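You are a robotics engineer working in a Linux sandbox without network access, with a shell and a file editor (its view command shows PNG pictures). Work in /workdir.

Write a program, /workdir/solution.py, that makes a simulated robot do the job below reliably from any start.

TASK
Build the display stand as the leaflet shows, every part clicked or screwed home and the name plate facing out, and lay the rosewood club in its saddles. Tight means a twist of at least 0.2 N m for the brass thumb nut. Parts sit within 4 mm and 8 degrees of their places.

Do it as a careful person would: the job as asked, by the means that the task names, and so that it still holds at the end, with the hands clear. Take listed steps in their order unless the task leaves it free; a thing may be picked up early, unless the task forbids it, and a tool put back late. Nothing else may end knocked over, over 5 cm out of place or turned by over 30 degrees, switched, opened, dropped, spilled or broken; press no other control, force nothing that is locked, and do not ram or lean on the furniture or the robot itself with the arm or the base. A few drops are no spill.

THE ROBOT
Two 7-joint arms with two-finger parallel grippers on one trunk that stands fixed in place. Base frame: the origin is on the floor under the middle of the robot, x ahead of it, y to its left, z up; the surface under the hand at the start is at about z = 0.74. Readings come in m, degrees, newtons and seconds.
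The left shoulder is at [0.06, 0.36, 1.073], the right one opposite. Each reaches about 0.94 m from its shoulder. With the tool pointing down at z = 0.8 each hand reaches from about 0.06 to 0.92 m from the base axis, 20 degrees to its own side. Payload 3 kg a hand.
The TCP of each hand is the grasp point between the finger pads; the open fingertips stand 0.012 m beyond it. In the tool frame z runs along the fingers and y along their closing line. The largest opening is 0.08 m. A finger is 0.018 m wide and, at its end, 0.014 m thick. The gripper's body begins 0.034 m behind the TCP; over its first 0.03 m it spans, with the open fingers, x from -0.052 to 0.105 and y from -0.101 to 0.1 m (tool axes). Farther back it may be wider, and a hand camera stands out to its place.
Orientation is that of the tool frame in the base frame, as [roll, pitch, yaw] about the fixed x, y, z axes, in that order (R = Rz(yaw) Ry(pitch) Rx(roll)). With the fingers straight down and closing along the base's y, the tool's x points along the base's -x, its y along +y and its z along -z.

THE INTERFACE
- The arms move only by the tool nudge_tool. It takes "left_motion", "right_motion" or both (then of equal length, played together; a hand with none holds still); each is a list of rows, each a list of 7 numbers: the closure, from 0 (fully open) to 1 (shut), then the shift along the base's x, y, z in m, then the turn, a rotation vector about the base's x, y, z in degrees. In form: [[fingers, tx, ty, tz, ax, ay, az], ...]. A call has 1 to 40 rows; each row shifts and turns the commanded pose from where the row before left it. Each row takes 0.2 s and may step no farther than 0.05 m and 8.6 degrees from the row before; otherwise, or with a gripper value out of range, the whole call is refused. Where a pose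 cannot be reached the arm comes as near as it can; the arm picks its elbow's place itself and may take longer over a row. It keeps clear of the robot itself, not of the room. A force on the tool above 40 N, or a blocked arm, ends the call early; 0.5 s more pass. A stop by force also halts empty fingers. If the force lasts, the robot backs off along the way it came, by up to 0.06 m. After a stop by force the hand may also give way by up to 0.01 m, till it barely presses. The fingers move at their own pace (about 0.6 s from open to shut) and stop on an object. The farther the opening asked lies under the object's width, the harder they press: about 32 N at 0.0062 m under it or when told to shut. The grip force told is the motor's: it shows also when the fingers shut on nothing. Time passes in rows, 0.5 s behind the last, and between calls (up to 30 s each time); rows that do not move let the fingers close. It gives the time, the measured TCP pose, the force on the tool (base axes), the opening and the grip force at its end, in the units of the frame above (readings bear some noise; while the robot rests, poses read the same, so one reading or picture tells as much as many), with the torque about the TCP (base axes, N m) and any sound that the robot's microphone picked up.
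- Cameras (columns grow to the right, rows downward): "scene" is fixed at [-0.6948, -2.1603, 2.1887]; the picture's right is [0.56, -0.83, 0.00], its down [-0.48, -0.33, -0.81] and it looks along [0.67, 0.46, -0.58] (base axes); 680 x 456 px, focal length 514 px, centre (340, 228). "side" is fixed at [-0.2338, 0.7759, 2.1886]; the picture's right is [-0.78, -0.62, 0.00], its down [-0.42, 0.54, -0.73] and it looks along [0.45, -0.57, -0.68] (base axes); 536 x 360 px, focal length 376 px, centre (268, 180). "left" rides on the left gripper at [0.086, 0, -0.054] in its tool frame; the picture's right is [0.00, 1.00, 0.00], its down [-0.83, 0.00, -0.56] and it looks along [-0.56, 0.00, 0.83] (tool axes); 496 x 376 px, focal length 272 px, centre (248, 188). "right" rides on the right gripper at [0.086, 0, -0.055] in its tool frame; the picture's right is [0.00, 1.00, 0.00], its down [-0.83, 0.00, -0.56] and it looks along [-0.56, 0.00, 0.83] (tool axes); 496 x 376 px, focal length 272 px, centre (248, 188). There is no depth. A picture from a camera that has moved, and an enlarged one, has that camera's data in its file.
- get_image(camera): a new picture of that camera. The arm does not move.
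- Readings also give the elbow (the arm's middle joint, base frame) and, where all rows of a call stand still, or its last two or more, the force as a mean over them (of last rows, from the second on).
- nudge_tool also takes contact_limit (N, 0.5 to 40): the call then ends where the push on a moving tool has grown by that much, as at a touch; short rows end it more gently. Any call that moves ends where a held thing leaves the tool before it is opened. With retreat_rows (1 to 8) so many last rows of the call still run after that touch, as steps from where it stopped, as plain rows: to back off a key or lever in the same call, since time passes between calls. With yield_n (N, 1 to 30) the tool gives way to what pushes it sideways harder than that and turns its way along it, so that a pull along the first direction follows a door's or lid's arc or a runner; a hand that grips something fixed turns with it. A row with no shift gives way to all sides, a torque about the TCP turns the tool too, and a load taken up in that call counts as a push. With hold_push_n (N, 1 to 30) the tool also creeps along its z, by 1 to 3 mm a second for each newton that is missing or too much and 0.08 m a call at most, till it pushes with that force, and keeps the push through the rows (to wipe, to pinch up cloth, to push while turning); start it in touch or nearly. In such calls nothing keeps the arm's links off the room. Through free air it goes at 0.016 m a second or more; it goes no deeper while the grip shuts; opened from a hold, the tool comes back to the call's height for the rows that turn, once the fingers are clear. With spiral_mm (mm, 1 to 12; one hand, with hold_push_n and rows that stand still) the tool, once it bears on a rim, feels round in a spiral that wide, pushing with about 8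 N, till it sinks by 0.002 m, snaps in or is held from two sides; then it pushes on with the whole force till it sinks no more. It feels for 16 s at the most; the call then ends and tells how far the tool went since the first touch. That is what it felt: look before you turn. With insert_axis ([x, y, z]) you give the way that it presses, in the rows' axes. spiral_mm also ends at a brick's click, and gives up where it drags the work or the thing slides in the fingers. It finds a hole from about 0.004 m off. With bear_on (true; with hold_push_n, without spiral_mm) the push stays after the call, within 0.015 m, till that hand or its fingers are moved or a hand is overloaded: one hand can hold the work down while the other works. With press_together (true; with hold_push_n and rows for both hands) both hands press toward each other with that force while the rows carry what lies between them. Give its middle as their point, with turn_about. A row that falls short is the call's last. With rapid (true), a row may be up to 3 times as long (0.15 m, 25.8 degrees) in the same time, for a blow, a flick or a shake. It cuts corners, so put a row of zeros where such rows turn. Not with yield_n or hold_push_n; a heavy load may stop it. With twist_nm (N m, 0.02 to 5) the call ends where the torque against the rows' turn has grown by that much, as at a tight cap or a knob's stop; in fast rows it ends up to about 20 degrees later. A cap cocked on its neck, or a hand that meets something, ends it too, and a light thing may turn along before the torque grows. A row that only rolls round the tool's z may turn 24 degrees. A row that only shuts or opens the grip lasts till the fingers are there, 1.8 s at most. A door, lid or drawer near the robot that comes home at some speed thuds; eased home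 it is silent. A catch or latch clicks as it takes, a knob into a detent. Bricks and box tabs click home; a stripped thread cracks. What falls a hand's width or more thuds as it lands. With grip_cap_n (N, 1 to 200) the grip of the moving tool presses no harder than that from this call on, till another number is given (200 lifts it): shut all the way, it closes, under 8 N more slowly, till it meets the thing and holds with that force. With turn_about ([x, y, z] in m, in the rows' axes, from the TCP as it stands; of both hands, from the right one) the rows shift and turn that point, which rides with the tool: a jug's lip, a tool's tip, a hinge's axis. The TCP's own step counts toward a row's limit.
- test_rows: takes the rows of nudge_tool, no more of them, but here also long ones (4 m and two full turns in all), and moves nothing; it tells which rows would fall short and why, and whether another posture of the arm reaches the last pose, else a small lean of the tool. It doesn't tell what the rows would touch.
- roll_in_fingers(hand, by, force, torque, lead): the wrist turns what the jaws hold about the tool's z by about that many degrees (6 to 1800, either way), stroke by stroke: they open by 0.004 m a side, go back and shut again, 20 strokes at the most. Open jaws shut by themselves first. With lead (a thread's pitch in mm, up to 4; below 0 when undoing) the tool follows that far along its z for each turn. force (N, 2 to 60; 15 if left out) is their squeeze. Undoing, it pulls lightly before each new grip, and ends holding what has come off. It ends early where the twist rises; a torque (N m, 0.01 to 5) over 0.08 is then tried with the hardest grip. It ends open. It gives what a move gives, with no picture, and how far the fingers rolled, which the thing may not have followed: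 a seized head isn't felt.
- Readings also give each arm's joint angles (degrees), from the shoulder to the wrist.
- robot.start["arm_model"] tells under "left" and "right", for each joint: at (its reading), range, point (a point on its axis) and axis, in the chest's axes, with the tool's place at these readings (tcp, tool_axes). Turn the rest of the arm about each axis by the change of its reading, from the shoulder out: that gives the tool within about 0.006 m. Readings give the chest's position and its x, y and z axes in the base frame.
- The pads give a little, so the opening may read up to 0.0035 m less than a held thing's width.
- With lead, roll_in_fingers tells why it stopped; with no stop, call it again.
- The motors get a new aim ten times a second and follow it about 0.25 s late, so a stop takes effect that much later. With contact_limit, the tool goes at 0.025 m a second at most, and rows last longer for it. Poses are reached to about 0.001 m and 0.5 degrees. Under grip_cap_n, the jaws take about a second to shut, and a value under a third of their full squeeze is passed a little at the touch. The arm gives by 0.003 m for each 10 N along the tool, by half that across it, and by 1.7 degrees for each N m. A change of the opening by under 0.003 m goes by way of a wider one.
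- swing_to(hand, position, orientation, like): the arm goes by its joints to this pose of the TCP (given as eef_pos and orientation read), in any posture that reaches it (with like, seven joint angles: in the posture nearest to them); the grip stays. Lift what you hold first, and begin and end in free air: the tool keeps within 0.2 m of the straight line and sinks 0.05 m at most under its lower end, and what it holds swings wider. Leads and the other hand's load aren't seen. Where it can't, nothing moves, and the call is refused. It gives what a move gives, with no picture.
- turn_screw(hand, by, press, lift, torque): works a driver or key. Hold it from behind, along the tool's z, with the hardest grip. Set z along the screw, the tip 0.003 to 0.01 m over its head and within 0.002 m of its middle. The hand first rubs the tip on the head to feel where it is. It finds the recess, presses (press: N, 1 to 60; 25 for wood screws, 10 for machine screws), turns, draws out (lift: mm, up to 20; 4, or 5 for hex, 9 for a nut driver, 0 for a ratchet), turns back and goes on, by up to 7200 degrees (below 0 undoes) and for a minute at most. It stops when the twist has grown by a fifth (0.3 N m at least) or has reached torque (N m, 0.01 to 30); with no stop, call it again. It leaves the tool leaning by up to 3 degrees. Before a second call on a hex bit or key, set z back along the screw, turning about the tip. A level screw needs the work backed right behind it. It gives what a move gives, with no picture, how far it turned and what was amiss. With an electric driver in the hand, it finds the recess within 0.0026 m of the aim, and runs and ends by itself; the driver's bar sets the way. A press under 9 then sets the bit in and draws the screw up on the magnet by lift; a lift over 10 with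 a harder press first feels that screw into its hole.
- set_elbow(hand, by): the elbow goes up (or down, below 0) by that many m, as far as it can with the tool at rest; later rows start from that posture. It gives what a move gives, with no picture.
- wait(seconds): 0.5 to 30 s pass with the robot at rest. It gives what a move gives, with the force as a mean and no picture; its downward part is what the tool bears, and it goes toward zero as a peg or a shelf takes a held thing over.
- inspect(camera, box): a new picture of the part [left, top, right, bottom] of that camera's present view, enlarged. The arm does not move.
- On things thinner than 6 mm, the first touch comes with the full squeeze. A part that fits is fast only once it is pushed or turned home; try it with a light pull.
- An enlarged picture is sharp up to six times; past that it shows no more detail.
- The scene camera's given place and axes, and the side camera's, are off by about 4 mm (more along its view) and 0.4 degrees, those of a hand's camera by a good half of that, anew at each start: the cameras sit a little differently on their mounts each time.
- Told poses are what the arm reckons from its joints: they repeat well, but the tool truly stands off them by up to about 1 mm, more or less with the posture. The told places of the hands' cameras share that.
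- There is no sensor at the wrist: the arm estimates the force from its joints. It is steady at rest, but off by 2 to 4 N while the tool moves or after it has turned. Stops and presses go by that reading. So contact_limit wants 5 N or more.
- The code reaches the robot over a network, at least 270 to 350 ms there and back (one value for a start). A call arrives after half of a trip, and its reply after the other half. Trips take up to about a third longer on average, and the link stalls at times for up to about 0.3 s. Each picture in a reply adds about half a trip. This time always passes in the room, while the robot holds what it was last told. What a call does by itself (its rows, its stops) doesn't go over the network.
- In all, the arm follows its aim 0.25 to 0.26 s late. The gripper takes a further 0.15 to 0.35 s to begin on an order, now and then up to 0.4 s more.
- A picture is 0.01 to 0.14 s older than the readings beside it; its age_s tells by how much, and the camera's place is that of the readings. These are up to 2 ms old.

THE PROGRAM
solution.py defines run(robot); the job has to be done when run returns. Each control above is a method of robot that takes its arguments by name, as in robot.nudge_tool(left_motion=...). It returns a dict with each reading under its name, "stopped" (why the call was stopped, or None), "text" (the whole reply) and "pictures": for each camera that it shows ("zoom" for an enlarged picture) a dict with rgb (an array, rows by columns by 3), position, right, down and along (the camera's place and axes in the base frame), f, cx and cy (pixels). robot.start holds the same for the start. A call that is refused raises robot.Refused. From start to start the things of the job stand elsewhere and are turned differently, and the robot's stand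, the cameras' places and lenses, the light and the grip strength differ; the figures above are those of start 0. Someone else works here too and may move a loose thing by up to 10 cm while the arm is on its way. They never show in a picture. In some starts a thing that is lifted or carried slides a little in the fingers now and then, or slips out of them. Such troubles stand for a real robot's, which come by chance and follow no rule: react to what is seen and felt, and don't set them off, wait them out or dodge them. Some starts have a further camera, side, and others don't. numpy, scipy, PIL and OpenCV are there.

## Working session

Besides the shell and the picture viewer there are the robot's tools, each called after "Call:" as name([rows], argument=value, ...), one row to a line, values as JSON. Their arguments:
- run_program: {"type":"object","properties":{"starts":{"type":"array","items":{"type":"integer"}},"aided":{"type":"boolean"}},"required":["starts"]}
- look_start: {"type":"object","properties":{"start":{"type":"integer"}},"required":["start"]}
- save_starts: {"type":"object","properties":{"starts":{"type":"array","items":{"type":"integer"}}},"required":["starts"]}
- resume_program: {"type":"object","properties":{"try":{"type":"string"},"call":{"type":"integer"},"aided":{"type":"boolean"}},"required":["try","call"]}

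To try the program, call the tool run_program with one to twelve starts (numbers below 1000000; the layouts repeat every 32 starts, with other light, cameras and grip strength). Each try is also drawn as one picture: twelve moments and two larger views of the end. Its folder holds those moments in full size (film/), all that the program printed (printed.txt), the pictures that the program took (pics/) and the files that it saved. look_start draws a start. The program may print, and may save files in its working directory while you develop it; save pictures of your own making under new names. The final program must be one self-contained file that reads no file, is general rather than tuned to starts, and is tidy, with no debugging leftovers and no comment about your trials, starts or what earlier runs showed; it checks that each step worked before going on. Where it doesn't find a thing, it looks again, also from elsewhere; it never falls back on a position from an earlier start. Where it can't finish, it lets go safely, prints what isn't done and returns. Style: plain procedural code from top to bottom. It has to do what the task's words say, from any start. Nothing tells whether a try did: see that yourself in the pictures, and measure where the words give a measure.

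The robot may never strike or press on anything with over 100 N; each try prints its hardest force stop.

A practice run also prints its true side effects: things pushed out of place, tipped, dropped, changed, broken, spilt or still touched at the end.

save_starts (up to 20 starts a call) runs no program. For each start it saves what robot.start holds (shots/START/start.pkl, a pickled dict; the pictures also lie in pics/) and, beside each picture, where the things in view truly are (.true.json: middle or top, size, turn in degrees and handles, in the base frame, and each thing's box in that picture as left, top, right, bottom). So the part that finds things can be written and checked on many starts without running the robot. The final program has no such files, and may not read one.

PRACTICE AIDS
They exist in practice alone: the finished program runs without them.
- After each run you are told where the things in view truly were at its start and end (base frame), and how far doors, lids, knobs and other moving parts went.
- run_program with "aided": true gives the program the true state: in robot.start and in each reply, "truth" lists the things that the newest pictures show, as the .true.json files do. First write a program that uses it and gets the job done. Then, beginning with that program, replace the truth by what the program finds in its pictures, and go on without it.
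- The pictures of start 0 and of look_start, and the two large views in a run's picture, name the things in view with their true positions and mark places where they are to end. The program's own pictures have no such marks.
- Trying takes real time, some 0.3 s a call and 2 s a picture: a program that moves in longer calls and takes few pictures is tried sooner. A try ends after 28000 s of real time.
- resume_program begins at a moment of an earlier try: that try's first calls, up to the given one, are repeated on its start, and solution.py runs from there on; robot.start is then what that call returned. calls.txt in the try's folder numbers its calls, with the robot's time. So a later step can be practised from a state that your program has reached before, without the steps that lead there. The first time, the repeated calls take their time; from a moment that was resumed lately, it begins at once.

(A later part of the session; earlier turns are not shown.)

```bash
cd /workdir && cat src/a_frames.py src/b_shapes.py
```

```text
"""Builds the display stand in the order of its leaflet and lays the club in its saddles.

Both hand cameras survey the table. Each part is then looked at closely, picked up (and passed to the other
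hand by way of the table if one arm can't reach both of its places), sighted over its seat, pushed or screwed
home, and checked. Lengths are in m and angles in degrees, but the parts' shapes are given in mm.
"""
import itertools

import cv2
import numpy as np
from scipy.interpolate import CubicSpline
from scipy.spatial.transform import Rotation

MM = 0.001
UP = np.array([0.0, 0.0, 1.0])
HANDS = ('left', 'right')
SIDE = {'left': 1, 'right': -1}

cell = {}  # the robot, its last readings and all that is known about the table


# ---------------------------------------------------------------- frames

def frame(position=(0, 0, 0), rotation=np.eye(3)):
    pose = np.eye(4)
    pose[:3, :3], pose[:3, 3] = rotation, position
    return pose


def turn(axes, degrees):
    return Rotation.from_euler(axes, degrees, degrees=True).as_matrix()


def inverse(pose):
    return np.linalg.inv(pose)


def carry_points(pose, points):
    return np.asarray(points) @ pose[:3, :3].T + pose[:3, 3]


def shifted(pose, offset):
    return frame(pose[:3, 3] + offset, pose[:3, :3])


def unit(vectors):
    return vectors / (np.linalg.norm(vectors, axis=-1, keepdims=True) + 1e-12)


def heading(vector):
    return np.degrees(np.arctan2(vector[1], vector[0]))


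def wrap(degrees, period=360):
    return (degrees + period / 2) % period - period / 2


def lean(pose):
    return np.degrees(np.arccos(np.clip(pose[2, 2], -1, 1)))


def apart(pose, other):
    return np.linalg.norm(pose[:3, 3] - other[:3, 3])


def turn_between(pose, other):
    return Rotation.from_matrix(other[:3, :3] @ pose[:3, :3].T).as_rotvec(degrees=True)
# ---------------------------------------------------------------- shapes
# An edge point is a row of: place, tangent, the normals of its two faces, radius of its rounding.
# A solid is a row of: centre, half sizes, radius of its upright corners, radius added all round.

def line(start, end, face_a, face_b, rounding=0.0, spacing=1.5):
    start, end = np.array(start, float), np.array(end, float)
    length = np.linalg.norm(end - start)
    count = int(np.clip(length / spacing, 3, 14 + length / 12))
    share = 0.5 + (np.arange(count) - (count - 1) / 2) / count * (1 - min(0.25, 1.5 / length))
    rest = np.r_[unit(end - start), face_a, face_b, rounding * MM]
    return np.c_[(start + share[:, None] * (end - start)) * MM, np.tile(rest, (count, 1))]


def rim(x, y, z, width, depth, up=1, side=1, rounding=0.0):
    """A level rectangle between a face that looks up or down and walls that look outward (side 1) or hide (0)."""
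    corners = [(x + a * (width / 2 - rounding), y + b * (depth / 2 - rounding), z - up * rounding)
               for a, b in ((-1, -1), (1, -1), (1, 1), (-1, 1))]
    walls = [(0, -side, 0), (side, 0, 0), (0, side, 0), (-side, 0, 0)]
    return np.vstack([line(corners[i], corners[(i + 1) % 4], (0, 0, up), walls[i], rounding) for i in range(4)])


def posts(x, y, low, high, width, depth, rounding=0.0):
    """The four upright edges of a block; with a rounding of half its width, the outline of a cylinder."""
    spots = [(a, b, x + a * (width / 2 - rounding), y + b * (depth / 2 - rounding)) for a in (-1, 1) for b in (-1, 1)]
    return np.vstack([line((u, v, low), (u, v, high), (a, 0, 0), (0, b, 0), rounding) for a, b, u, v in spots])


def ring(x, y, z, radius, up=1, side=1):
    angles = np.linspace(0, 2 * np.pi, int(16 + 2.4 * radius), endpoint=False)
    cos, sin, nil = np.cos(angles), np.sin(angles), np.zeros_like(angles)
    places = np.c_[x + radius * cos, y + radius * sin, z + nil] * MM
    return np.c_[places, -sin, cos, nil, nil, nil, up + nil, side * cos, side * sin, nil, nil]


def cylinder(low, high, radius):
    return [ring(0, 0, high, radius), ring(0, 0, low, radius, -1),
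            posts(0, 0, low, high, 2 * radius, 2 * radius, radius)]


def tube(places, tangents, radii):
    """The outline of a round body, from points on its spine."""
    level = unit(np.cross(tangents, UP))
    upper = np.cross(level, tangents)
    return np.vstack([np.c_[places * MM, tangents, a * level, b * upper, radii * MM] for a in (-1, 1) for b in (-1, 1)])


def ball(x, y, z, radius):
    angles = np.linspace(0, np.pi, 24, endpoint=False)
    return tube(np.tile([x, y, z], (24, 1)), np.c_[np.cos(angles), np.sin(angles), 0 * angles], np.full(24, radius))


def block(x, y, low, high, width, depth, corner=0.0):
    return np.array([x, y, (low + high) / 2, width / 2, depth / 2, (high - low) / 2, corner, 0]) * MM


def drum(x, y, low, high, radius):
    return block(x, y, low, high, 2 * radius, 2 * radius, radius)


def bead(x, y, z, radius):
    return np.array([x, y, z, 0, 0, 0, 0, radius]) * MM


def distance_to(solids, points):
    """The signed distance from each point to the nearest of the solids."""
    x, y, z = (np.abs(points[..., None, i] - solids[:, i]) - solids[:, 3 + i] for i in range(3))
    x, y = x + solids[:, 6], y + solids[:, 6]
    across = np.hypot(np.maximum(x, 0), np.maximum(y, 0)) + np.minimum(np.maximum(x, y), 0) - solids[:, 6]
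    outside = np.hypot(np.maximum(across, 0), np.maximum(z, 0))
    return (outside + np.minimum(np.maximum(across, z), 0) - solids[:, 7]).min(-1)


def spots(xs, ys, zs):
    return np.array(list(itertools.product(xs, ys, zs)), float) * MM


def round_spots(radius, z):
    return ring(0, 0, z, radius)[::3, :3]


def skin(low, high, spacing):
    """Points all over the faces of a box."""
    points = spots(*(np.linspace(a, b, int(np.ceil((b - a) / spacing)) + 1) for a, b in zip(low, high)))
    return points[((points == points.min(0)) | (points == points.max(0))).any(1)]


def shape(edges, solids, stuff, marks, period, **facts):
    """marks are points that show the colour of its stuff; period is the least turn that leaves it the same.

    Further facts: floors are the heights above the table at which it may stand; widths tell how thick it is for each
    yaw of the hand; handles are where it is held when upright, and waists where it is held as it lies; steady is the
    lean from which it falls back on its foot; a lathe part is round; one that clicks does so when it is home.
    """
    solids = np.array(solids)
    extent = solids[:, 3:6] + solids[:, 7:]
    bounds = np.array([(solids[:, :3] - extent).min(0), (solids[:, :3] + extent).max(0)])
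    return dict(dict(floors=(0, 4), steady=0, lathe=False, clicks=False), edges=np.vstack(edges), solids=solids,
                bounds=bounds, stuff=stuff, marks=marks, period=period, **facts)


def plinth_shape():
    edges = [rim(0, 0, 0, 458, 128), rim(0, 0, -24, 470, 140, -1), rim(0, -44, 0, 111.2, 7.2, 1, 0),
             rim(-175, 12, 0, 12.8, 18.8, 1, 0), rim(175, 12, 0, 20.8, 28.8, 1, 0)]
    solids = [block(0, 0, -24, 0, 458, 128), block(0, 0, -24, -12, 470, 140)]
    for side in (-1, 1):
        edges += [ring(110 * side, -42, 0, 4.4, 1, 0), ring(85 * side, 12, 24.2, 2.95),
                  posts(85 * side, 12, 1, 16, 8, 8, 4)]
        solids += [drum(85 * side, 12, 0, 24, 3.7)]
    return shape(edges, solids, 'walnut', spots((-210, -140, 140, 210), (-50, 0, 50), (0,)), 360, floors=(24,))


def leaflet_shape():
    edges = [line((-210, -96, 3), (210, -96, 3), (0, -0.9, 0.45), UP)]
    edges += [line((x, -96, 3), (x, 38, 265), (0, -0.9, 0.45), UP) for x in (-210, 210)]
    edges += [line((x, -86, 1), (x, 0, 1), UP, UP) for x in (-210, 210)]
    solids = [block(0, 0.255 * (z + 12), z, z + 12, 418, 192 - 0.51 * (z + 12)) for z in range(0, 264, 12)]
    marks = np.vstack([spots(range(-200, 201, 25), (y,), (z,)) for y, z in ((-93, 9), (-86, 22))])
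    return shape(edges, solids, 'paper', marks, 360, floors=(0,))


def tray_shape(width, depth, edges, fittings):
    walls = [block(a * (width - 3) / 2, 0, 0, 12, 3, depth) for a in (-1, 1)]
    walls += [block(0, a * (depth - 3) / 2, 0, 12, width, 3) for a in (-1, 1)]
    return shape([rim(0, 0, 12, width, depth), rim(0, 0, 0, width, depth, -1)] + edges,
                 [block(0, 0, 0, 4, width, depth)] + walls + fittings,
                 'plastic', spots((-70, 0, 70), (-145, -80, -20, 40, 90, 148), (4,)), 360, floors=(0,))


def brass_tray_shape():
    sockets = (-3, -135), (52, -122)
    fittings = [drum(52, y, 0, 18, 3) for y in (124, 62, 0, -60)] + [drum(x, y, 0, 15, 9) for x, y in sockets]
    fittings += [block(-42, y, 0, 11, 64, 8) for y in (-41, 89)]
    return tray_shape(180, 330, [ring(x, y, 15, r) for x, y in sockets for r in (4.6, 9)], fittings)


def pillar_tray_shape():
    fittings = [(-45, 116, 32, 39), (42, 116, 40, 49), (0, -115, 130, 20)]
    return tray_shape(170, 320, [rim(x, y, 16, width, depth) for x, y, width, depth in fittings],
                      [block(x, y, 0, 16, width, depth) for x, y, width, depth in fittings])


def panel_shape():
    edges = [rim(0, 0, 8, 230, 52), rim(0, 0, 0, 230, 52, -1), ring(0, 0, 8, 18.5, 1, 0),
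             ring(-85, 0, 8, 4.4, 1, 0), ring(85, 0, 8, 4.4, 1, 0)]
    marks = spots((-105, -60, -35, 35, 60, 105), (-12, 12), (8,))
    return shape(edges, [block(0, 0, 0, 8, 230, 52)], 'red leather', marks, 180, floors=(0, 11), steady=20,
                 widths={0: 52}, handles=[(x, 0, 13.5) for x in (0, 35, -35)],
                 waists=[(x, 0, 4) for x in (0, 35, -35, 70, -70)])


def washer_shape():
    edges = cylinder(0, 8, 18) + [ring(0, 0, 9, 5, 1, 0), ring(0, 0, 0, 5, -1, 0)]
    return shape(edges, [drum(0, 0, 0, 8, 18), drum(0, 0, 0, 8.8, 6)], 'silver', round_spots(11, 8.7), 0, lathe=True,
                 steady=40, widths={0: 36}, handles=[(0, 0, 12.7)], waists=[(0, 0, 4)])


def nut_shape():
    edges = cylinder(0.25, 13.25, 13.5) + [ring(0, 0, 0, 4.05, -1, 0)]
    return shape(edges, [drum(0, 0, 0, 13, 13.3), drum(0, 0, 13, 16, 6)], 'brass', round_spots(8, 16), 0, lathe=True,
                 steady=40, widths={0: 27}, handles=[(0, 0, 14)], waists=[(0, 0, 6.5)])


def token_shape():
    digits = [(-7.9, 1.35, -0.8, 1.35), (-7.9, 1.35, -8.5, -4.7), (-7, -8.9, -2.5, -8.9), (0.3, -9, 8.4, -9),
              (8.4, -9, 8.4, -6.2), (1.8, 1.2, 6.5, 1.3), (8.2, -0.8, 8.1, -2.8), (7.6, -3.8, 4.8, -6.1),
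              (4.2, -2.6, 0.8, -6)]
    edges = cylinder(1, 21, 18) + [ring(0, 0, 22, 17), ring(0, 0, 0, 17, -1, 0)]
    edges += [line((a, b, 22), (c, d, 22), UP, UP, spacing=0.9) for a, b, c, d in digits]
    return shape(edges, [drum(0, 0, 1, 21, 18), drum(0, 0, 0, 22, 17)], 'pale wood', round_spots(15, 22), 360,
                 lathe=True, steady=30, widths=dict.fromkeys(range(0, 360, 20), 36), handles=[(0, 0, 21.5)],
                 waists=[(0, 0, 11)])


def plate_shape():
    field = [(-52, -3, 15), (52, -3, 15), (52, -3, 37), (-52, -3, 37)]
    edges = [rim(0, 0, 40, 110, 6), posts(0, 0, 1, 40, 110, 6), rim(0, 0, 0, 110, 6, -1)]
    edges += [line(field[i - 1], field[i], (0, -1, 0), (0, -1, 0), spacing=4) for i in range(4)]
    return shape(edges, [block(0, 0, 0, 40, 110, 6)], 'brass', spots(range(-50, 51, 10), (0,), (40,)), 360,
                 widths={0: 6, 180: 6}, handles=[(x, 0, z) for z in (34, 43) for x in (0, -35, 35)],
                 waists=[(x, 0, 20) for x in (0, -25, 25, -47, 47)])


def concho_shape():
    edges = cylinder(10, 18.75, 14) + [ring(0, 0, 24, 4.65), posts(0, 0, 1, 9, 8, 8, 4), ring(0, 0, 1, 4, -1),
                                       ring(0, 0, 0, 3, -1, 0)]
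    solids = [drum(0, 0, 0, 10, 3.6), drum(0, 0, 10, 18.75, 14), drum(0, 0, 18, 21, 9.5), bead(0, 0, 23, 4.2)]
    return shape(edges, solids, 'turquoise', round_spots(1.5, 27), 0, lathe=True, clicks=True, steady=40,
                 widths={0: 28}, handles=[(0, 0, 24)], waists=[(0, 0, 14.4)])


def pillar_shape(width, depth, tenon_width, tenon_depth):
    edges = [rim(0, 0, 74, tenon_width - 2.4, tenon_depth - 2.4), rim(0, 0, 73, tenon_width, tenon_depth),
             posts(0, 0, 67, 73, tenon_width, tenon_depth), rim(0, 0, 66.5, tenon_width, tenon_depth, 1, 0),
             rim(0, 0, 66.5, width, depth, 1, 1, 2), posts(0, 0, 14, 64, width, depth, 2),
             rim(0, 0, 11.5, width, depth, -1, 1, 2), posts(0, 0, 1, 11.5, tenon_width, tenon_depth),
             rim(0, 0, 0.5, tenon_width, tenon_depth, -1)]
    solids = [block(0, 0, 12, 66, width - 0.6, depth - 0.6, 2), block(0, 0, 0, 73, tenon_width, tenon_depth)]
    marks = np.vstack([spots((-width / 2, width / 2), (0,), (25, 50)), spots((0,), (-depth / 2, depth / 2), (25, 50))])
    return shape(edges, solids, 'walnut', marks, 180, clicks=True, widths={0: depth, 90: width},
                 handles=[(0, 0, 55), (0, 0, 64)], waists=[(0, 0, z) for z in (39, 57, 21)])


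def saddle_shape(width, depth, mortise_width, mortise_depth):
    edges = [rim(0, 0, 10, width, depth, 0), posts(0, 0, 0, 10, width, depth), rim(0, 0, 0, width, depth, -1),
             rim(0, 0, 14, width, depth, 1, 1, 1), rim(0, 0, 0, mortise_width, mortise_depth, -1, 0)]
    solids = [block(0, 0, 0, 13.5, width - 0.6, depth - 0.6)]
    for y in (3.5 - depth / 2, depth / 2 - 3.5):
        edges += [rim(0, y, 25, width, 7, 1, 1, 2), posts(0, y, 15, 23, width, 7, 2)]
        solids += [block(0, y, 13, 24.4, width - 0.6, 6.4)]
    marks = spots((-width / 4, width / 4), (-depth / 5, 0, depth / 5), (14,))
    widths = {0: depth, 90: width} if depth < 70 else {90: width}
    return shape(edges, solids, 'tan leather', marks, 180, clicks=True, steady=30, widths=widths,
                 handles=[(0, 0, 13), (0, 0, 17)], waists=[(0, 0, 7), (0, 0, 12)])


def club_shape():
    knots = np.array([[-238, 9, 13, 11.7], [-200, 9.2, 13.2, 10.7], [-150, 9.6, 13.4, 10.9], [-75, 11, 13.9, 11.6],
                      [0, 14.1, 14.5, 12.5], [60, 17.6, 15.2, 13.8], [110, 21.6, 16, 15.5], [150, 23, 18.1, 18.8],
                      [185, 23.1, 21.2, 22], [210, 20.3, 25.7, 22.5]])
    spline, stations = CubicSpline(knots[:, 0], knots), np.linspace(-238, 205, 45)
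    spine = spline(stations)
    edges = [tube(spine[:, :3], unit(spline(stations, 1)[:, :3]), spine[:, 3]), ball(217.5, -12.6, 34.3, 33.1)]
    solids = [bead(*point) for point in spine] + [bead(217.5, -12.6, 34.3, 33.1)]
    marks = (spine[:, :3] + spine[:, 3:] * UP)[::3] * MM
    return shape(edges, solids, 'rosewood', marks, 360, floors=(0,), steady=20, widths={0: 33, 180: 33},
                 handles=[(85, 19.6, 16)], waists=[(85, 19.6, 16)])


SHAPES = {
    'plinth': plinth_shape(), 'leaflet': leaflet_shape(),
    'brass tray': brass_tray_shape(), 'pillar tray': pillar_tray_shape(),
    'panel': panel_shape(), 'washer': washer_shape(), 'nut': nut_shape(), 'token': token_shape(),
    'plate': plate_shape(), 'concho': concho_shape(), 'club': club_shape(),
    'slim pillar': pillar_shape(24, 30, 12, 18), 'stout pillar': pillar_shape(32, 40, 20, 28),
    'small saddle': saddle_shape(30, 58, 12.8, 18.8), 'large saddle': saddle_shape(56, 96, 20.8, 28.8),
}

# The range of each stuff's colour: red less green and green less blue, as shares of their sum, and brightness.
COLOURS = {
    'table top': ((0.0, 0.17), (0.06, 0.22), (80, 255)),
    'walnut': ((0.05, 0.30), (0.0, 0.18), (25, 170)),
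    'paper': ((-0.03, 0.07), (-0.04, 0.035), (110, 255)),
    'plastic': ((-0.04, 0.06), (-0.06, 0.05), (30, 170)),
    'rosewood': ((0.08, 0.40), (-0.02, 0.12), (30, 170)),
    'red leather': ((0.22, 0.55), (-0.03, 0.12), (40, 190)),
    'brass': ((0.01, 0.25), (0.08, 0.28), (60, 240)),
    'silver': ((-0.02, 0.13), (-0.05, 0.05), (80, 255)),
    'pale wood': ((0.01, 0.20), (0.03, 0.15), (70, 245)),
    'turquoise': ((-0.22, -0.03), (-0.04, 0.08), (80, 245)),
    'tan leather': ((0.06, 0.26), (0.08, 0.20), (70, 220)),
}

# The leaflet's steps: the part, where its foot ends up (mm from the middle of the plinth's top, x to the right
# and y to the back), and how far above that it first meets its stud, hole or tenon.
STEPS = [
    ('panel', (0, 12, 0), 24.5),
    ('washer', (85, 12, 8), 16.5), ('washer', (-85, 12, 8), 16.5),
    ('nut', (85, 12, 17), 8.7), ('nut', (-85, 12, 17), 8.7),
    ('token', (0, 12, 0), 8),
    ('plate', (0, -44, -12), 12),
    ('concho', (110, -42, -10), 10), ('concho', (-110, -42, -10), 10),
    ('slim pillar', (-175, 12, -11.5), 11.5), ('stout pillar', (175, 12, -11.5), 11.5),
    ('small saddle', (-175, 12, 55), 7.5), ('large saddle', (175, 12, 55), 7.5),
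    ('club', (-23.5, 8.5, 68), 11),
]


def make_thing(kind, pose):
    """Later marks: a held part has its hand, its width there and its pose in that hand; a fast one can't be lifted."""
    return dict(kind=kind, model=SHAPES[kind], pose=pose, fast=False)


def things_of(kind):
    return [thing for thing in cell['things'] if thing['kind'] == kind]


def others_than(*things):
    return [other for other in cell['things'] if not any(other is thing for thing in things)]


def corners(thing, margin=0.0):
    low, high = thing['model']['bounds']
    return carry_points(thing['pose'], list(itertools.product(*zip(low - margin, high + margin))))


def middle(thing):
    return corners(thing).mean(0)


def span(model):
    return np.ptp(model['bounds'], axis=0).max()


def body_points(model, spacing=6):
    points = spots(*(np.linspace(a, b, int((b - a) / spacing) + 2) for a, b in model['bounds'].T / MM))
    return points[distance_to(model['solids'], points) < 0.001]


def at_rest(model, rotation):
    """The pose in which the shape, so turned, has its middle over the origin and its lowest point at height 0."""
    solids, upward = model['solids'], rotation[2]
    reach = (np.abs(upward) * (solids[:, 3:6] - solids[:, 6:7] * (1, 1, 0))).sum(1)
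    reach += solids[:, 6] * np.hypot(*upward[:2]) + solids[:, 7]
    return frame((*-(rotation @ model['bounds'].mean(0))[:2], (reach - solids[:, :3] @ upward).max()), rotation)


def distance_from(things, points, limit=0.03):
    """The signed distance from each point to the nearest of the things, or the limit if that is less."""
    nearest = np.full(len(points), limit)
    for thing in things:
        local, (low, high) = carry_points(inverse(thing['pose']), points), thing['model']['bounds']
        near = np.all((local > low - limit) & (local < high + limit), axis=1)
        if near.any():
            nearest[near] = np.minimum(nearest[near], distance_to(thing['model']['solids'], local[near]))
    return nearest
```

```bash
cd /workdir && cat src/c_arms.py src/d_vision.py
```

```text
# ---------------------------------------------------------------- the arms

FINGERS_DOWN = np.diag([-1.0, 1.0, -1.0])
WIDEST = 0.08
WRIST_MIDDLE = -45


def tool_pose(position, yaw, pitch=0.0, roll=0.0):
    """Fingers down; at yaw 0 the camera is on the robot's side, and a pitch tips the fingers away from it."""
    tilt = Rotation.from_rotvec([roll, -pitch, 0], degrees=True).as_matrix()
    return frame(position, turn('z', yaw) @ tilt @ FINGERS_DOWN)


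def yaw_at(hand, pose, wrist):
    return heading(pose[:3, 3] - cell['shoulder'][hand]) + wrist * SIDE[hand]


def tool_angles(hand, pose, wrist=WRIST_MIDDLE):
    """Yaw, pitch and roll, with the yaw counted within the turn that keeps the last joint nearest to wrist."""
    rotation = pose[:3, :3] @ FINGERS_DOWN
    yaw = heading((rotation[0, 0] + rotation[1, 1], rotation[1, 0] - rotation[0, 1]))
    roll, pitch, _ = Rotation.from_matrix(turn('z', -yaw) @ rotation).as_rotvec(degrees=True)
    expected = yaw_at(hand, pose, wrist)
    return np.array([expected + wrap(yaw - expected), -pitch, roll])


def reading(hand, name):
    return np.array(cell['reading'][f'{hand}_{name}'])


def tool(hand):
    return frame(reading(hand, 'eef_pos'), turn('xyz', reading(hand, 'orientation')))


def finger_gap(hand):
    return float(reading(hand, 'finger_gap'))


def closure(hand):
    return float(1 - cell['opening'][hand] / WIDEST)


def command(name, **arguments):
    cell['reading'] = reply = getattr(cell['robot'], name)(**arguments)
    trace(name, arguments, reply)  # DEV
    cell['clicks'] += any(line.startswith('heard') and 'snap' in line for line in reply['text'].splitlines())
    for thing in cell['things']:
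        if 'held' in thing:
            thing['pose'] = tool(thing['hand']) @ thing['held']
    return reply


def rows_through(hand, goals, pace, turn_pace=8):
    rows, last = [], tool(hand)
    start = np.r_[last[:3, 3], tool_angles(hand, last, reading(hand, 'joint angles')[6])]
    for goal in goals:
        change = np.r_[goal[:3, 3], tool_angles(hand, goal)] - start
        count = int(max(np.linalg.norm(change[:3]) / pace, np.abs(change[3:]).sum() / turn_pace)) + 1
        for step in range(1, count + 1):
            between = start + change * step / count
            pose = tool_pose(between[:3], *between[3:])
            rows.append([closure(hand), *(pose[:3, 3] - last[:3, 3]), *turn_between(last, pose)])
            last = pose
        start = start + change
    return np.array(rows).tolist()


def still_rows(hand, count):
    return [[closure(hand), 0, 0, 0, 0, 0, 0]] * count


def nudge(hand, rows, **options):
    return command('nudge_tool', **{f'{hand}_motion': rows}, **options)


def move(hand, *goals, pace=0.04, settle=2, **options):
    """Takes the tool through the goals in straight lines; tells whether it came to the last of them."""
    rows = rows_through(hand, goals, pace) + still_rows(hand, settle)
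    for first in range(0, len(rows), 40):
        if nudge(hand, rows[first:first + 40], **options)['stopped']:
            return False
    return apart(tool(hand), goals[-1]) < 0.004 and np.linalg.norm(turn_between(tool(hand), goals[-1])) < 3


def can_follow(hand, goals):
    for pace in (0.05, 0.08, 0.12, 0.2, 0.4):
        rows = rows_through(hand, goals, pace, 250 * pace)
        if len(rows) <= 40:
            text = cell['robot'].test_rows(**{f'{hand}_motion': rows})['text']  # DEV
            if 'every row is in reach' not in text: print('    test', hand, len(rows), text[:260])  # DEV
            return 'every row is in reach' in text  # DEV
            return 'every row is in reach' in cell['robot'].test_rows(**{f'{hand}_motion': rows})['text']
    return False


def ask_gap(hand, gap):
    """Sets the opening that the next rows will ask for."""
    cell['opening'][hand] = min(gap, WIDEST)


def set_gap(hand, gap):
    ask_gap(hand, gap)
    nudge(hand, still_rows(hand, 1))
    return finger_gap(hand)


def reach_margin(hand, pose):
    """How far, in m, the wrist is from the nearer bound of the shell that it can move in."""
    along, shoulder = pose[:3, 2], cell['shoulder'][hand]
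    flange = pose[:3, 3] - 0.207 * along
    inward = shoulder - flange
    stretch = np.linalg.norm(flange + 0.088 * unit(inward - along * (inward @ along)) - shoulder)
    return min(0.712 - stretch, stretch - 0.228)


def arm_ease(hand, pose):
    """1 where the arm takes the pose with ease, 0 at its limits."""
    wrist = abs(tool_angles(hand, pose)[0] - yaw_at(hand, pose, WRIST_MIDDLE))
    camera = np.linalg.norm((carry_points(pose, (0.105, 0, -0.09)) - cell['shoulder'][hand])[:2])
    return min(reach_margin(hand, pose) / 0.025, (160 - wrist) / 25, (camera - 0.19) / 0.04, 1 - wrist / 3000)
# ---------------------------------------------------------------- pictures, and fitting shapes to them

FOOTPRINT = np.array([(x, y, z) for x in (-1, 1) for y in (-1, 1) for z in (-1, 1)])


def finger_edges(gap):
    """The sharp edges of both fingertips that a hand's own camera sees, in the tool frame."""
    ends = [((8.88, 9.51, 8.42), (9.09, 9.41, -5.66)), ((9.6, 8.07, -5.7), (-8.36, 8.06, -5.76)),
            ((10.58, 1.4, 8.36), (8.32, 8.95, 10.55)), ((-8.37, 0.15, -5.35), (-8.54, 6.98, -5.46)),
            ((8.68, 14.44, 8.33), (8.9, 14.43, -5.18))]
    edges = np.vstack([line(start, end, (1, 0, 0), (0, 0, -1), spacing=0.7) for start, end in ends])
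    edges[:, 1] += gap / 2
    return np.vstack([edges, edges * np.r_[1, -1, 1, 1, -1, np.ones(8)]])


def finger_mask(view, gap):
    """True where the hand's own fingers don't hide the room."""
    mask = np.ones(view['image'].shape[:2], np.uint8)
    for side in (-1, 1):
        tip = FOOTPRINT * (10.5, 8, 9.5) + (0.5, 7.3, 2.5)
        shank = np.vstack([FOOTPRINT * (10, 4, 1) + (0, 11, -6), FOOTPRINT * (13, 13, 1) + (0, 24, -46)])
        for box in (tip, shank):
            pixels = project(view, carry_points(view['tool'], (box * MM + (0, gap / 2, 0)) * (1, side, 1)))
            cv2.fillConvexPoly(mask, cv2.convexHull(pixels.astype(np.int32)), 0)
    return mask > 0


def make_view(hand, picture, tool_now, gap):
    image = cv2.GaussianBlur(picture['rgb'].astype(np.float32), (0, 0), 0.8)
    view = dict(image=image, tool=tool_now, pose=tool_now @ cell['mount'][hand], f=picture['f'],
                centre=np.array([picture['cx'], picture['cy']]), gap=gap)
    view['clear'] = finger_mask(view, gap)
    return view


def take_view(hand, around=None):
    """A picture from a hand's camera, enlarged so that it just holds the given points if there are any."""
    if around is None:
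        picture = cell['robot'].get_image(camera=hand)['pictures'][hand]
    else:
        f, size = cell['lens'][hand]
        pixels = project(dict(pose=tool(hand) @ cell['mount'][hand], f=f, centre=size / 2), around)
        low, high = np.clip(pixels.min(0), 0, size), np.clip(pixels.max(0), 0, size)
        half = size / 2 * max(((high - low) / size).max(), 0.2)
        middle = np.clip((low + high) / 2, half, size - half)
        box = np.r_[middle - half, middle + half].round().astype(int).tolist()
        picture = cell['robot'].inspect(camera=hand, box=box)['pictures']['zoom']
    view = make_view(hand, picture, tool(hand), finger_gap(hand))
    keep(view, picture, hand)  # DEV
    return view


def project(view, points):
    seen = (np.asarray(points) - view['pose'][:3, 3]) @ view['pose'][:3, :3]
    return view['centre'] + view['f'] * seen[..., :2] / np.maximum(seen[..., 2:], 1e-3)


def sample(image, pixels):
    """The image's values at an array of rows of pixel places."""
    spots = np.clip(pixels - 0.5, -1e4, 1e4).astype(np.float32)
    return cv2.remap(image, spots[..., 0], spots[..., 1], cv2.INTER_LINEAR, borderMode=cv2.BORDER_REPLICATE)


def in_view(view, pixels, margin=3):
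    height, width = view['clear'].shape
    inside = np.all((pixels > margin) & (pixels < np.array([width, height]) - margin), axis=-1)
    columns, rows = np.clip(pixels, 0, (width - 1, height - 1)).astype(int).transpose(-1, *range(pixels.ndim - 1))
    return inside & view['clear'][rows, columns]


def hidden_by(model, points, eye):
    """Which points have the shape between them and the eye, all given in the shape's own frame."""
    rays = unit(eye - points) + 1e-9
    crossings = (model['bounds'][:, None] - points) / rays
    enter = np.maximum(crossings.min(0).max(1), 0.0015)
    leave = np.minimum(crossings.max(0).min(1), np.linalg.norm(eye - points, axis=1))
    hidden = enter < leave
    if hidden.any():
        probes = points[hidden] + rays[hidden] * np.geomspace(enter[hidden], leave[hidden], 18)[..., None]
        hidden[hidden] = distance_to(model['solids'], probes).min(0) < -0.0003
    return hidden


def outline(model, pose, eye):
    """The places and tangents, in the shape's own frame, of its edges that show from eye."""
    eye, edges = carry_points(inverse(pose), eye), model['edges']
    rays, rounding = unit(eye - edges[:, :3]), edges[:, 12:]
    face_a, face_b = (edges[:, 6:9] * rays).sum(1), (edges[:, 9:12] * rays).sum(1)
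    outward = unit(np.cross(edges[:, 3:6], rays))
    outward *= np.sign((outward * (edges[:, 6:9] + edges[:, 9:12])).sum(1, keepdims=True))
    distance = np.linalg.norm(eye - edges[:, :3], axis=1, keepdims=True)
    places = edges[:, :3] + outward * rounding / np.sqrt(np.maximum(1 - (rounding / distance) ** 2, 0.1))
    shown = np.where(rounding[:, 0] > 0, face_a * face_b < 0, np.maximum(face_a, face_b) > 0.1)
    shown &= np.abs((edges[:, 3:6] * rays).sum(1)) < 0.95
    places, tangents = places[shown], edges[shown, 3:6]
    free = ~hidden_by(model, places, eye)
    return places[free], tangents[free]


def in_sight(view, points, others):
    """Which points are in the picture, and neither behind the fingers nor behind one of the other things."""
    free = in_view(view, project(view, points))
    for other in others:
        into = inverse(other['pose'])
        free[free] = ~hidden_by(other['model'], carry_points(into, points[free]), carry_points(into, view['pose'][:3, 3]))
    return free


def visible_edges(thing, view, others):
    places, tangents = outline(thing['model'], thing['pose'], view['pose'][:3, 3])
    free = in_sight(view, carry_points(thing['pose'], places), others)
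    return places[free], tangents[free]


def search_edges(view, points, tangents, reach):
    """Seeks the likeliest step in colour across each edge point, up to reach (m) to each side.

    Gives the gap to it in m at the point's depth, how that gap changes as the point moves, and the step's strength.
    """
    pixels = project(view, points)
    along = unit(project(view, points + 1e-4 * tangents) - pixels)
    across = np.c_[-along[:, 1], along[:, 0]]
    seen = (points - view['pose'][:3, 3]) @ view['pose'][:3, :3]
    scale = view['f'] / seen[:, 2]
    span = max(reach * np.median(scale), 1.5)
    steps = np.arange(-np.ceil(span) - 1, np.ceil(span) + 1.1, 0.5)
    lines = pixels[:, None] + steps[:, None] * across[:, None]
    profile = sum(sample(view['image'], lines + shift * along[:, None]) for shift in (-1.5, 0, 1.5)) / 3
    slope = np.linalg.norm(profile[:, 2:] - profile[:, :-2], axis=2) / np.sqrt(profile[:, 1:-1].mean(2) / 128 + 0.15)
    before, middle, after, steps = slope[:, :-2], slope[:, 1:-1], slope[:, 2:], steps[2:-2]
    merit = np.sqrt(middle) * ((middle >= before) & (middle >= after)) * np.exp(-(steps / span) ** 2)
    best = np.arange(len(points)), merit.argmax(1)
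    bend = np.minimum(before[best] - 2 * middle[best] + after[best], -1e-6)
    found = steps[best[1]] + 0.5 * np.clip(0.5 * (before[best] - after[best]) / bend, -1, 1)
    gradient = np.c_[across, -(across * seen[:, :2]).sum(1) / seen[:, 2]] @ view['pose'][:3, :3].T
    return found / scale, gradient, middle[best] * (merit[best] > 0), scale


def draw_onto(pose, shown, doubt, reaches):
    """Draws a pose onto the edges in the pictures; gives it with the share of the edges that were found.

    shown lists (view, places, tangents). doubt tells how far the pose may be off: along its own axes in mm,
    and about them in degrees. reaches are the search widths of the rounds, in mm.
    """
    shown = [entry for entry in shown if len(entry[1]) > 5]
    if not shown:
        return pose, 0.0
    doubt, moved = np.r_[np.array(doubt[:3]) * MM, np.radians(doubt[3:])], np.zeros(6)
    for reach in reaches:
        gaps, slopes, strengths, blurs = [], [], [], []
        for view, places, tangents in shown:
            gap, gradient, strength, scale = search_edges(
                view, carry_points(pose, places), tangents @ pose[:3, :3].T, reach * MM)
            gradient = gradient @ pose[:3, :3]
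            gaps.append(gap)
            slopes.append(np.c_[gradient, np.cross(places, gradient)])
            strengths.append(strength)
            blurs.append(np.hypot(0.5 / scale, 0.15 * MM))
        gaps, slopes, strengths, blurs = map(np.concatenate, (gaps, slopes, strengths, blurs))
        trust, spread = np.clip((strengths - 2) / 8, 0, 1), np.maximum(blurs, 0.25 * reach * MM)
        step = np.zeros(6)
        for _ in range(5):
            weights = 0.2 * trust / (spread ** 2 + (gaps - slopes @ step) ** 2)
            step = np.linalg.solve(slopes.T * weights @ slopes + np.diag(doubt ** -2),
                                   slopes.T * weights @ gaps - moved * doubt ** -2)
        moved += step
        pose = pose @ frame(step[:3], Rotation.from_rotvec(step[3:]).as_matrix())
    return pose, float(np.mean(trust * np.exp(-0.5 * ((gaps - slopes @ step) / (1.3 * blurs)) ** 2)))


def fit(thing, views, others, doubt, reaches=(4, 2.5, 1.5, 1), nudges=()):
    """The pose near the thing's own that suits the views best, and the share of its edges that show there.

    nudges are further poses to begin from, given in the thing's own frame.
    """
    def shown_at(pose):
        return [(view, *visible_edges(dict(thing, pose=pose), view, others)) for view in views]

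    shown, fits = shown_at(thing['pose']), []
    for start in [thing['pose']] + [thing['pose'] @ nudge for nudge in nudges]:
        turned = np.linalg.norm(turn_between(thing['pose'], start)) > 10
        fits.append(draw_onto(start, shown_at(start) if turned else shown, doubt, reaches))
    return max(fits, key=lambda found: found[1])


def edge_count(thing, views, others):
    return sum(len(visible_edges(thing, view, others)[0]) for view in views)


def tint_error(colours, stuff):
    """How far each colour lies outside the range of a stuff; 1 is far."""
    (red, green, blue), (low, high) = np.moveaxis(colours, -1, 0), np.transpose(COLOURS[stuff])
    total = red + green + blue + 1
    seen = np.stack([(red - green) / total, (green - blue) / total, total / 3], -1)
    cell['seen'] = seen  # DEV
    return (np.maximum(np.maximum(low - seen, seen - high), 0) / (0.05, 0.05, 50)).sum(-1)


def colour_error(thing, views, others):
    points, colours = carry_points(thing['pose'], thing['model']['marks']), []
    for view in views:
        free = in_sight(view, points, [thing] + others)
        colours += list(sample(view['image'], project(view, points)[None])[0][free])
    return float(tint_error(np.median(colours, axis=0), thing['model']['stuff'])) if colours else 0.5


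def corrected_mount(mount, views):
    """The camera's true place on its hand, going by where the fingers show in close views."""
    into, shown = inverse(mount), []
    for view in views:
        edges = finger_edges(view['gap'])
        own = dict(view, pose=np.eye(4), clear=np.ones_like(view['clear']))
        places = carry_points(into, edges[:, :3])
        inside = in_view(own, project(own, places), margin=25)
        shown.append((own, places[inside], edges[inside, 3:6] @ into[:3, :3].T))
    starts = itertools.product((-2.5, 0, 2.5), (-2.5, 0, 2.5), (-4, 0, 4))
    fits = [draw_onto(frame(np.array(start) * MM), shown, (3, 3, 3, 0.25, 0.25, 0.25), (2, 1.2, 0.8, 0.5, 0.4))
            for start in starts]
    error, share = max(fits, key=lambda found: found[1])
    return mount @ inverse(error), share


def calibrate(hand):
    start = cell['robot'].start
    picture = start['pictures'][hand]
    told = frame(picture['position'], np.transpose([picture['right'], picture['down'], picture['along']]))
    cell['mount'][hand] = inverse(frame(start[f'{hand}_eef_pos'], turn('xyz', start[f'{hand}_orientation']))) @ told
    cell['lens'][hand] = picture['f'], np.array(picture['rgb'].shape[1::-1], float)
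    views = []
    for gap, sides in ((0.016, [(-1, 1)]), (WIDEST, [(-1,), (1,)])):
        gap = set_gap(hand, gap)
        tip = FOOTPRINT * 0.015 + (0, gap / 2 + 0.007, 0.003)
        for group in sides:
            views.append(take_view(hand, carry_points(tool(hand), np.vstack([tip * (1, side, 1) for side in group]))))
    cell['mount'][hand], share = corrected_mount(cell['mount'][hand], views)
    return share
```

```bash
cd /workdir && cat src/e_finding.py
```

```text
# ---------------------------------------------------------------- finding things on the table

def make_chart(views, low, high, cell_size):
    """A top view of the table between two corners, whose layers are worked out when they are first needed."""
    xs, ys = (np.arange(low[axis], high[axis], cell_size) for axis in (0, 1))
    grid, parts = np.stack(np.meshgrid(xs, ys), -1), []
    points = np.dstack([grid, np.full(grid.shape[:2], cell['table'] + 0.02)])
    for view in views:
        rays = view['pose'][:3, 3] - points
        distance = np.linalg.norm(rays, axis=-1)
        rows, columns = np.nonzero(in_view(view, project(view, points), -30) & (rays[..., 2] > 0.45 * distance))
        if len(rows) > 50:
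            window = slice(rows.min(), rows.max() + 1), slice(columns.min(), columns.max() + 1)
            blur = 0.35 * cell_size * view['f'] / np.median(distance[window])
            if blur > 1.5:
                view = dict(view, image=cv2.GaussianBlur(view['image'], (0, 0), blur))
            parts.append((view, window, (rays[..., 2] / distance ** 3)[window].astype(np.float32)))
    return dict(parts=parts, size=cell_size, grid=grid, layers={}, sheets={})


def seen_on_plane(chart, height):
    """For each view: its window of the chart, what it shows of a level plane there, and how well it shows it."""
    for view, window, weight in chart['parts']:
        lens = np.array([[view['f'], 0, view['centre'][0] - 0.5], [0, view['f'], view['centre'][1] - 0.5], [0, 0, 1]])
        plane = np.c_[np.eye(3, 2) * chart['size'], np.r_[chart['grid'][window][0, 0], height] - view['pose'][:3, 3]]
        warp = dict(M=lens @ view['pose'][:3, :3].T @ plane, dsize=weight.shape[::-1], flags=cv2.WARP_INVERSE_MAP | 1)
        clear = cv2.erode(cv2.warpPerspective(view['clear'].astype(np.float32), **warp), np.ones((3, 3)))
        yield window, cv2.warpPerspective(view['image'], **warp), weight * (clear > 0.99)


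def layer(chart, level):
    """The plane so many cells above the table, over all views: its colours, and the cosine and sine of twice the
    angle of its edges."""
    if level not in chart['layers']:
        sums, channels = np.zeros((*chart['grid'].shape[:2], 6), np.float32), np.ones((1, 3), np.float32)
        for window, top, weight in seen_on_plane(chart, cell['table'] + level * chart['size']):
            dx, dy = cv2.Sobel(top, -1, 1, 0, scale=1 / 8), cv2.Sobel(top, -1, 0, 1, scale=1 / 8)
            cos, sin = cv2.transform(dy * dy - dx * dx, channels), cv2.transform(-2 * dx * dy, channels)
            norm = cv2.magnitude(cos, sin) + 0.16 * cv2.transform(top, channels) + 9
            sums[window] += np.dstack([top, cos / norm, sin / norm, np.ones_like(norm)]) * weight[..., None]
        chart['layers'][level] = (sums[..., :5] / (sums[..., 5:] + 1e-3)).astype(np.float16)
    return chart['layers'][level].astype(np.float32)


def evidence(chart, level, sought):
    """For each cell, from -64 to 64, how well it shows a stuff, or an edge that runs at so many times 15 degrees."""
    plane = layer(chart, level)
    if sought in COLOURS:
        return -64 * np.minimum(tint_error(plane[..., :3], sought), 1)
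    return 64 * (plane[..., 3] * np.cos(sought * np.pi / 6) + plane[..., 4] * np.sin(sought * np.pi / 6))


def match_pattern(chart, points, sought, pad):
    """For each cell, the mean evidence for a pattern of points laid there."""
    cells, sheets = np.round(points / chart['size']).astype(int), chart['sheets']
    rows, columns = chart['grid'].shape[:2]
    common = (cells[:, 2] == cells[:, 2, None]).mean(1) > (0.05 if rows * columns > 20000 else 0)
    pattern = {(*place, what) for place, what, use in zip(cells.tolist(), sought, common) if use}
    score = np.zeros((rows, columns), np.int16)
    for x, y, level, what in pattern:
        if (level, what, pad) not in sheets:
            sheets[level, what, pad] = np.pad(evidence(chart, level, what).astype(np.int16), pad)
        score += sheets[level, what, pad][pad + y:pad + y + rows, pad + x:pad + x + columns]
    return score / np.float32(64 * len(pattern))


def peaks(chart, merit, count, radius):
    """The highest cells of a map over the chart that lie at least so many cells apart."""
    merit = merit.copy()
    for _ in range(count):
        peak = np.unravel_index(merit.argmax(), merit.shape)
        yield peak
        merit[np.linalg.norm(chart['grid'] - chart['grid'][peak], axis=-1) < radius * chart['size']] = -np.inf


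def candidates(chart, model, count, rest, floors, colour=0.5):
    """The likeliest poses, with their scores, of a shape that lies as at rest, with any yaw, on one of the floors."""
    places, tangents = outline(model, rest, 10 * UP)
    step, pad = min(12, np.degrees((3 if colour else 4.5) * chart['size'] / span(model))), int(span(model) / chart['size']) + 2
    options = [frame(floor * MM * UP, turn('z', yaw)) @ rest for floor in floors
               for yaw in np.arange(0, 360 if lean(rest) % 180 else model['period'] or 1, step)]
    best, choice = np.full(chart['grid'].shape[:2], -1, np.float32), np.zeros(chart['grid'].shape[:2], int)
    for number, pose in enumerate(options):
        ways = np.round(heading(pose[:3, :3] @ tangents.T) / 15).astype(int) % 12
        score = match_pattern(chart, carry_points(pose, places), ways.tolist(), pad)
        if colour:
            stuffs = itertools.repeat(model['stuff'])
            score += colour * match_pattern(chart, carry_points(pose, model['marks']), stuffs, pad)
        choice[score > best] = number
        best = np.maximum(best, score)
    return [(shifted(options[choice[peak]], np.r_[chart['grid'][peak], cell['table']]), float(best[peak]))
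            for peak in peaks(chart, best, count, 6)]


def find_table_top(views):
    """The outline of the table: the largest patch of its wood, less the darker shelf and sides that show below."""
    chart = make_chart(views, (0.1, -1), (1.3, 1), 0.004)
    colours = layer(chart, 0)[..., :3]
    wood = cv2.morphologyEx((tint_error(colours, 'table top') < 0.2).astype(np.uint8), cv2.MORPH_OPEN, np.ones((4, 4)))
    _, patches, sizes, _ = cv2.connectedComponentsWithStats(cv2.dilate(wood, np.ones((9, 9))))
    around = patches == 1 + sizes[1:, cv2.CC_STAT_AREA].argmax()
    places, slopes = chart['grid'][around], np.dstack(np.gradient(colours[..., 1])[::-1])[around]
    top = places[wood[around] > 0]
    for side, fringe in (0, 0.13), (90, 0.07), (-90, 0.07):
        borders = []
        for inward in turn('z', side + np.arange(-5, 5.1, 0.5)[:, None])[:, :2, 0]:
            depths = (places @ inward).min() + np.arange(0, fringe, 0.004)
            steps = np.histogram(places @ inward, depths + 1e-4, weights=slopes @ inward)[0]
            borders.append((steps.max(), inward, depths[steps.argmax() + 1]))
        _, inward, depth = max(borders, key=lambda border: border[0])
        top = top[top @ inward > depth]
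    return cv2.convexHull(top.astype(np.float32))


def from_table_edge(place):
    return cv2.pointPolygonTest(cell['table top'], (float(place[0]), float(place[1])), True)


def nudges_for(model):
    """Further poses to begin a fit from: shifted ones for an angular shape, turned ones for a lettered round one."""
    if model['lathe']:
        return [frame(rotation=turn('z', spin)) for spin in range(30, model['period'], 30)]
    return [frame(np.array(offset) * MM) for offset in ((5, 0, 0), (-5, 0, 0), (0, 6, 0), (0, -6, 0))]


def spin_doubt(model):
    return np.degrees(0.006 / span(model)) if model['period'] else 0.01


def faces_front(plate, views, others):
    """Whether the lettering is on the plate's front, going by the face that shows best in any of the views."""
    best, answer = 0, False
    for side, view in itertools.product((-1, 1), views):
        face = carry_points(plate['pose'], spots(range(-48, 49, 2), (3 * side,), range(16, 37, 4)))
        free, ray = in_sight(view, face, others).reshape(49, 6), view['pose'][:3, 3] - face.mean(0)
        quality = side * ray @ plate['pose'][:3, 1] / (ray @ ray) * free.mean()
        if quality > best and free.mean() > 0.3:
            grey = sample(view['image'], project(view, face).reshape(49, 6, 2)).mean(2)
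            contrast = np.abs(np.diff(grey, axis=0))[free[1:] & free[:-1]].mean() / grey[free].mean()
            best, answer = quality, (contrast > 0.02) == (side < 0)
    return answer


def floors_at(place, others, radius):
    """The heights above the table, in mm, of the surfaces round a place; the widest ones come first."""
    across = np.linspace(-radius, radius, 7)
    columns = spots(across, across, np.arange(0.5, 100)) + (*place[:2], cell['table'])
    filled = distance_from(others, columns, 0.002).reshape(49, 100) < 0
    heights, counts = np.unique((filled * np.arange(1, 101)).max(1), return_counts=True)
    return heights[np.argsort(-counts)]


def set_on_floor(thing):
    """Puts an upright thing at just the height of the table or of a tray's floor, if it is near that."""
    in_tray = floors_at(middle(thing), [other for other in others_than(thing) if 'tray' in other['kind']], 0)[0] > 0
    floor = cell['table'] + thing['model']['floors'][-1 if in_tray else 0] * MM
    if abs(thing['pose'][2, 3] - floor) < 0.0035:
        thing['pose'][2, 3] = floor


def appraise(thing, views, others):
    """Fits a likely upright thing to the nearest of the views, and rates how well it shows in them."""
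    model, probes = thing['model'], np.vstack([middle(thing), corners(thing)])
    views = sorted((view for view in views if in_view(view, project(view, probes)).sum() > 1),
                   key=lambda view: np.linalg.norm(view['pose'][:3, 3] - probes[0]))[:5 if span(model) < 0.1 else 8]
    doubt, nudges = (4, 4, 2, 0.01, 0.01, spin_doubt(model)), [] if model['lathe'] else nudges_for(model)
    thing['pose'], share = fit(thing, views, others, doubt, (4, 2.5, 1.5), nudges)
    backward = thing['kind'] == 'plate' and not faces_front(thing, views, others)
    return share - 0.3 * colour_error(thing, views, others) - 0.3 * backward


def overlaps(thing, others, share):
    """Whether over this share of a thing would lie within or under the others; trays only count among themselves."""
    inner = carry_points(thing['pose'], body_points(thing['model']))
    rivals = [other for other in others if ('tray' in other['kind']) == ('tray' in thing['kind'])]
    return any(np.mean(distance_from(rivals, inner + rise * UP) < -0.001) > share for rise in (0, 0.007))


def upright_things(chart, views, kind, count):
    """Things of a kind that may stand upright on the table, each with its rating."""
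    model, rated = SHAPES[kind], []
    for pose, score in candidates(chart, model, count, frame(), model['floors']):
        for flip in (0, 180) if model['period'] == 360 else (0,):
            thing = make_thing(kind, pose @ frame(rotation=turn('z', flip)))
            rated.append((appraise(thing, views, cell['things']) + 0.3 * score, thing))
            thing['note'] = (round(score, 2), round(rated[-1][0], 2), cell.get('seen'))  # DEV
    cell['rated'] = cell.get('rated', []) + rated  # DEV
    return [(rating, thing) for rating, thing in rated if from_table_edge(middle(thing)) > -0.01]


def cell_size_for(kind):
    return 0.004 if span(SHAPES[kind]) > 0.15 else 0.002


def table_chart(views, cell_size):
    outline_points = cell['table top'][:, 0]
    return make_chart(views, outline_points.min(0) - 0.02, outline_points.max(0) + 0.02, cell_size)


def search(views, wanted):
    """Looks all over the table for the kinds listed, large ones first, and takes in the things that it finds."""
    found = []
    for size in 0.004, 0.002:
        kinds = [kind for kind in dict.fromkeys(wanted) if cell_size_for(kind) == size]
        chart = table_chart(views, size) if kinds else None
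        rated = [entry for kind in kinds for entry in upright_things(chart, views, kind, 5 + 2 * wanted.count(kind))]
        for rating, thing in sorted(rated, key=lambda entry: -entry[0]):
            lacking = wanted.count(thing['kind']) > sum(other['kind'] == thing['kind'] for other in found)
            if rating > 0.4 and lacking and not overlaps(thing, cell['things'], 0.12):
                found.append(thing)
                cell['things'].append(thing)
    return found


def leanings(model):
    """Rotations that, with any yaw after them, give all the ways in which a shape may come to lie."""
    if model['lathe']:
        return [turn('x', roll) for roll in range(0, 181, 15)]
    if span(model) < 0.1:
        tipped = itertools.product(range(0, 180, 30), np.arange(22.5, 180, 22.5))
        return [turn('zx', angles) for angles in [(0, 0), (0, 180), *tipped]]
    rolls = np.arange(-45, 46, 22.5) if model['stuff'] == 'red leather' else np.arange(0, 360, 22.5)
    return [turn('xy', angles) for angles in itertools.product(rolls, np.degrees(np.arange(-2, 3) * 0.012 / span(model)))]


def refined(kind, pose, views):
    """Fits a part that may lean to close views; gives its merit, the share of its edges that show, and the part."""
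    part, others, model = make_thing(kind, pose), cell['things'], SHAPES[kind]
    tilt = np.degrees(0.006 / span(model))
    for doubt, reaches, nudges in ((4, 4, 4, 8, tilt, spin_doubt(model)), (4, 3, 2), ()), (
            (2, 2, 2, 4, tilt / 2, spin_doubt(model)), (2.5, 1.5, 1, 0.7), nudges_for(model) if model['lathe'] else ()):
        part['pose'], share = fit(part, views, others, doubt, reaches, nudges)
    sunk = part['pose'][2, 3] - at_rest(model, part['pose'][:3, :3])[2, 3] < cell['table'] - 0.002
    count = edge_count(part, views, others)
    if sunk or count < 25 * len(views) or overlaps(part, others, 0.45):
        share = 0
    return (share - 0.3) * count, share, part


def recognise(kind, views, place, guess=None):
    """The part of this kind that close views show near a place, however it lies; None if they show none."""
    model, flips = SHAPES[kind], () if guess is None else (0, 180) if kind == 'plate' else (0,)
    fits = [refined(kind, guess @ frame(rotation=turn('z', flip)), views) for flip in flips]
    if all(share < 0.6 for _, share, _ in fits):
        half = span(model) * 0.6 + 0.03
        chart = make_chart(views, place[:2] - half, place[:2] + half, cell_size_for(kind))
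        floors = floors_at(place, cell['things'], 25)[:3]
        rough = [candidates(chart, model, 1, at_rest(model, rotation), [floor], colour=0)[0]
                 for rotation in leanings(model) for floor in floors]
        fits += [refined(kind, pose, views) for pose, _ in sorted(rough, key=lambda entry: -entry[1])[:20]]
    merit, share, part = max(fits, key=lambda entry: entry[0])
    cell['fits'] = fits  # DEV
    note('recognise', make_thing(kind, part['pose'] if guess is None else guess), part['pose'], share, merit, views)  # DEV
    return part if share > 0.45 else None


def without_known_things(view):
    """The view with the parts that are known, loose or mounted, masked out."""
    clear = view['clear'].astype(np.uint8)
    mounted = [make_thing(kind, cell['stand']['pose'] @ frame(np.array(foot) * MM)) for kind, foot, _ in cell['done']]
    for thing in mounted + [thing for thing in cell['things'] if 'widths' in thing['model']]:
        if thing['kind'] not in ('panel', 'club'):
            pixels = project(view, corners(thing, 0.001)).clip(-5000, 5000)
            cv2.fillConvexPoly(clear, cv2.convexHull(pixels.astype(np.int32)), 0)
    return dict(view, clear=clear > 0)


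def changed_places(before, after, count):
    """The places at which the later views show the most edges that the earlier ones don't."""
    charts = [table_chart([without_known_things(view) for view in views], 0.002) for views in (before, after)]
    fresh = 0
    for level in 2, 5, 8, 16:
        old, new = (np.linalg.norm(layer(chart, level)[..., 3:], axis=-1) for chart in charts)
        fresh = np.maximum(fresh, cv2.GaussianBlur(np.maximum(new - cv2.dilate(old, np.ones((3, 3))), 0), (0, 0), 6))
    cell['fresh'] = fresh  # DEV
    on_table = cv2.fillConvexPoly(0 * fresh, ((cell['table top'] - charts[0]['grid'][0, 0]) / 0.002).astype(np.int32), 1)
    return [np.r_[charts[0]['grid'][peak], cell['table']] for peak in peaks(charts[0], fresh * on_table, count, 22)]
```

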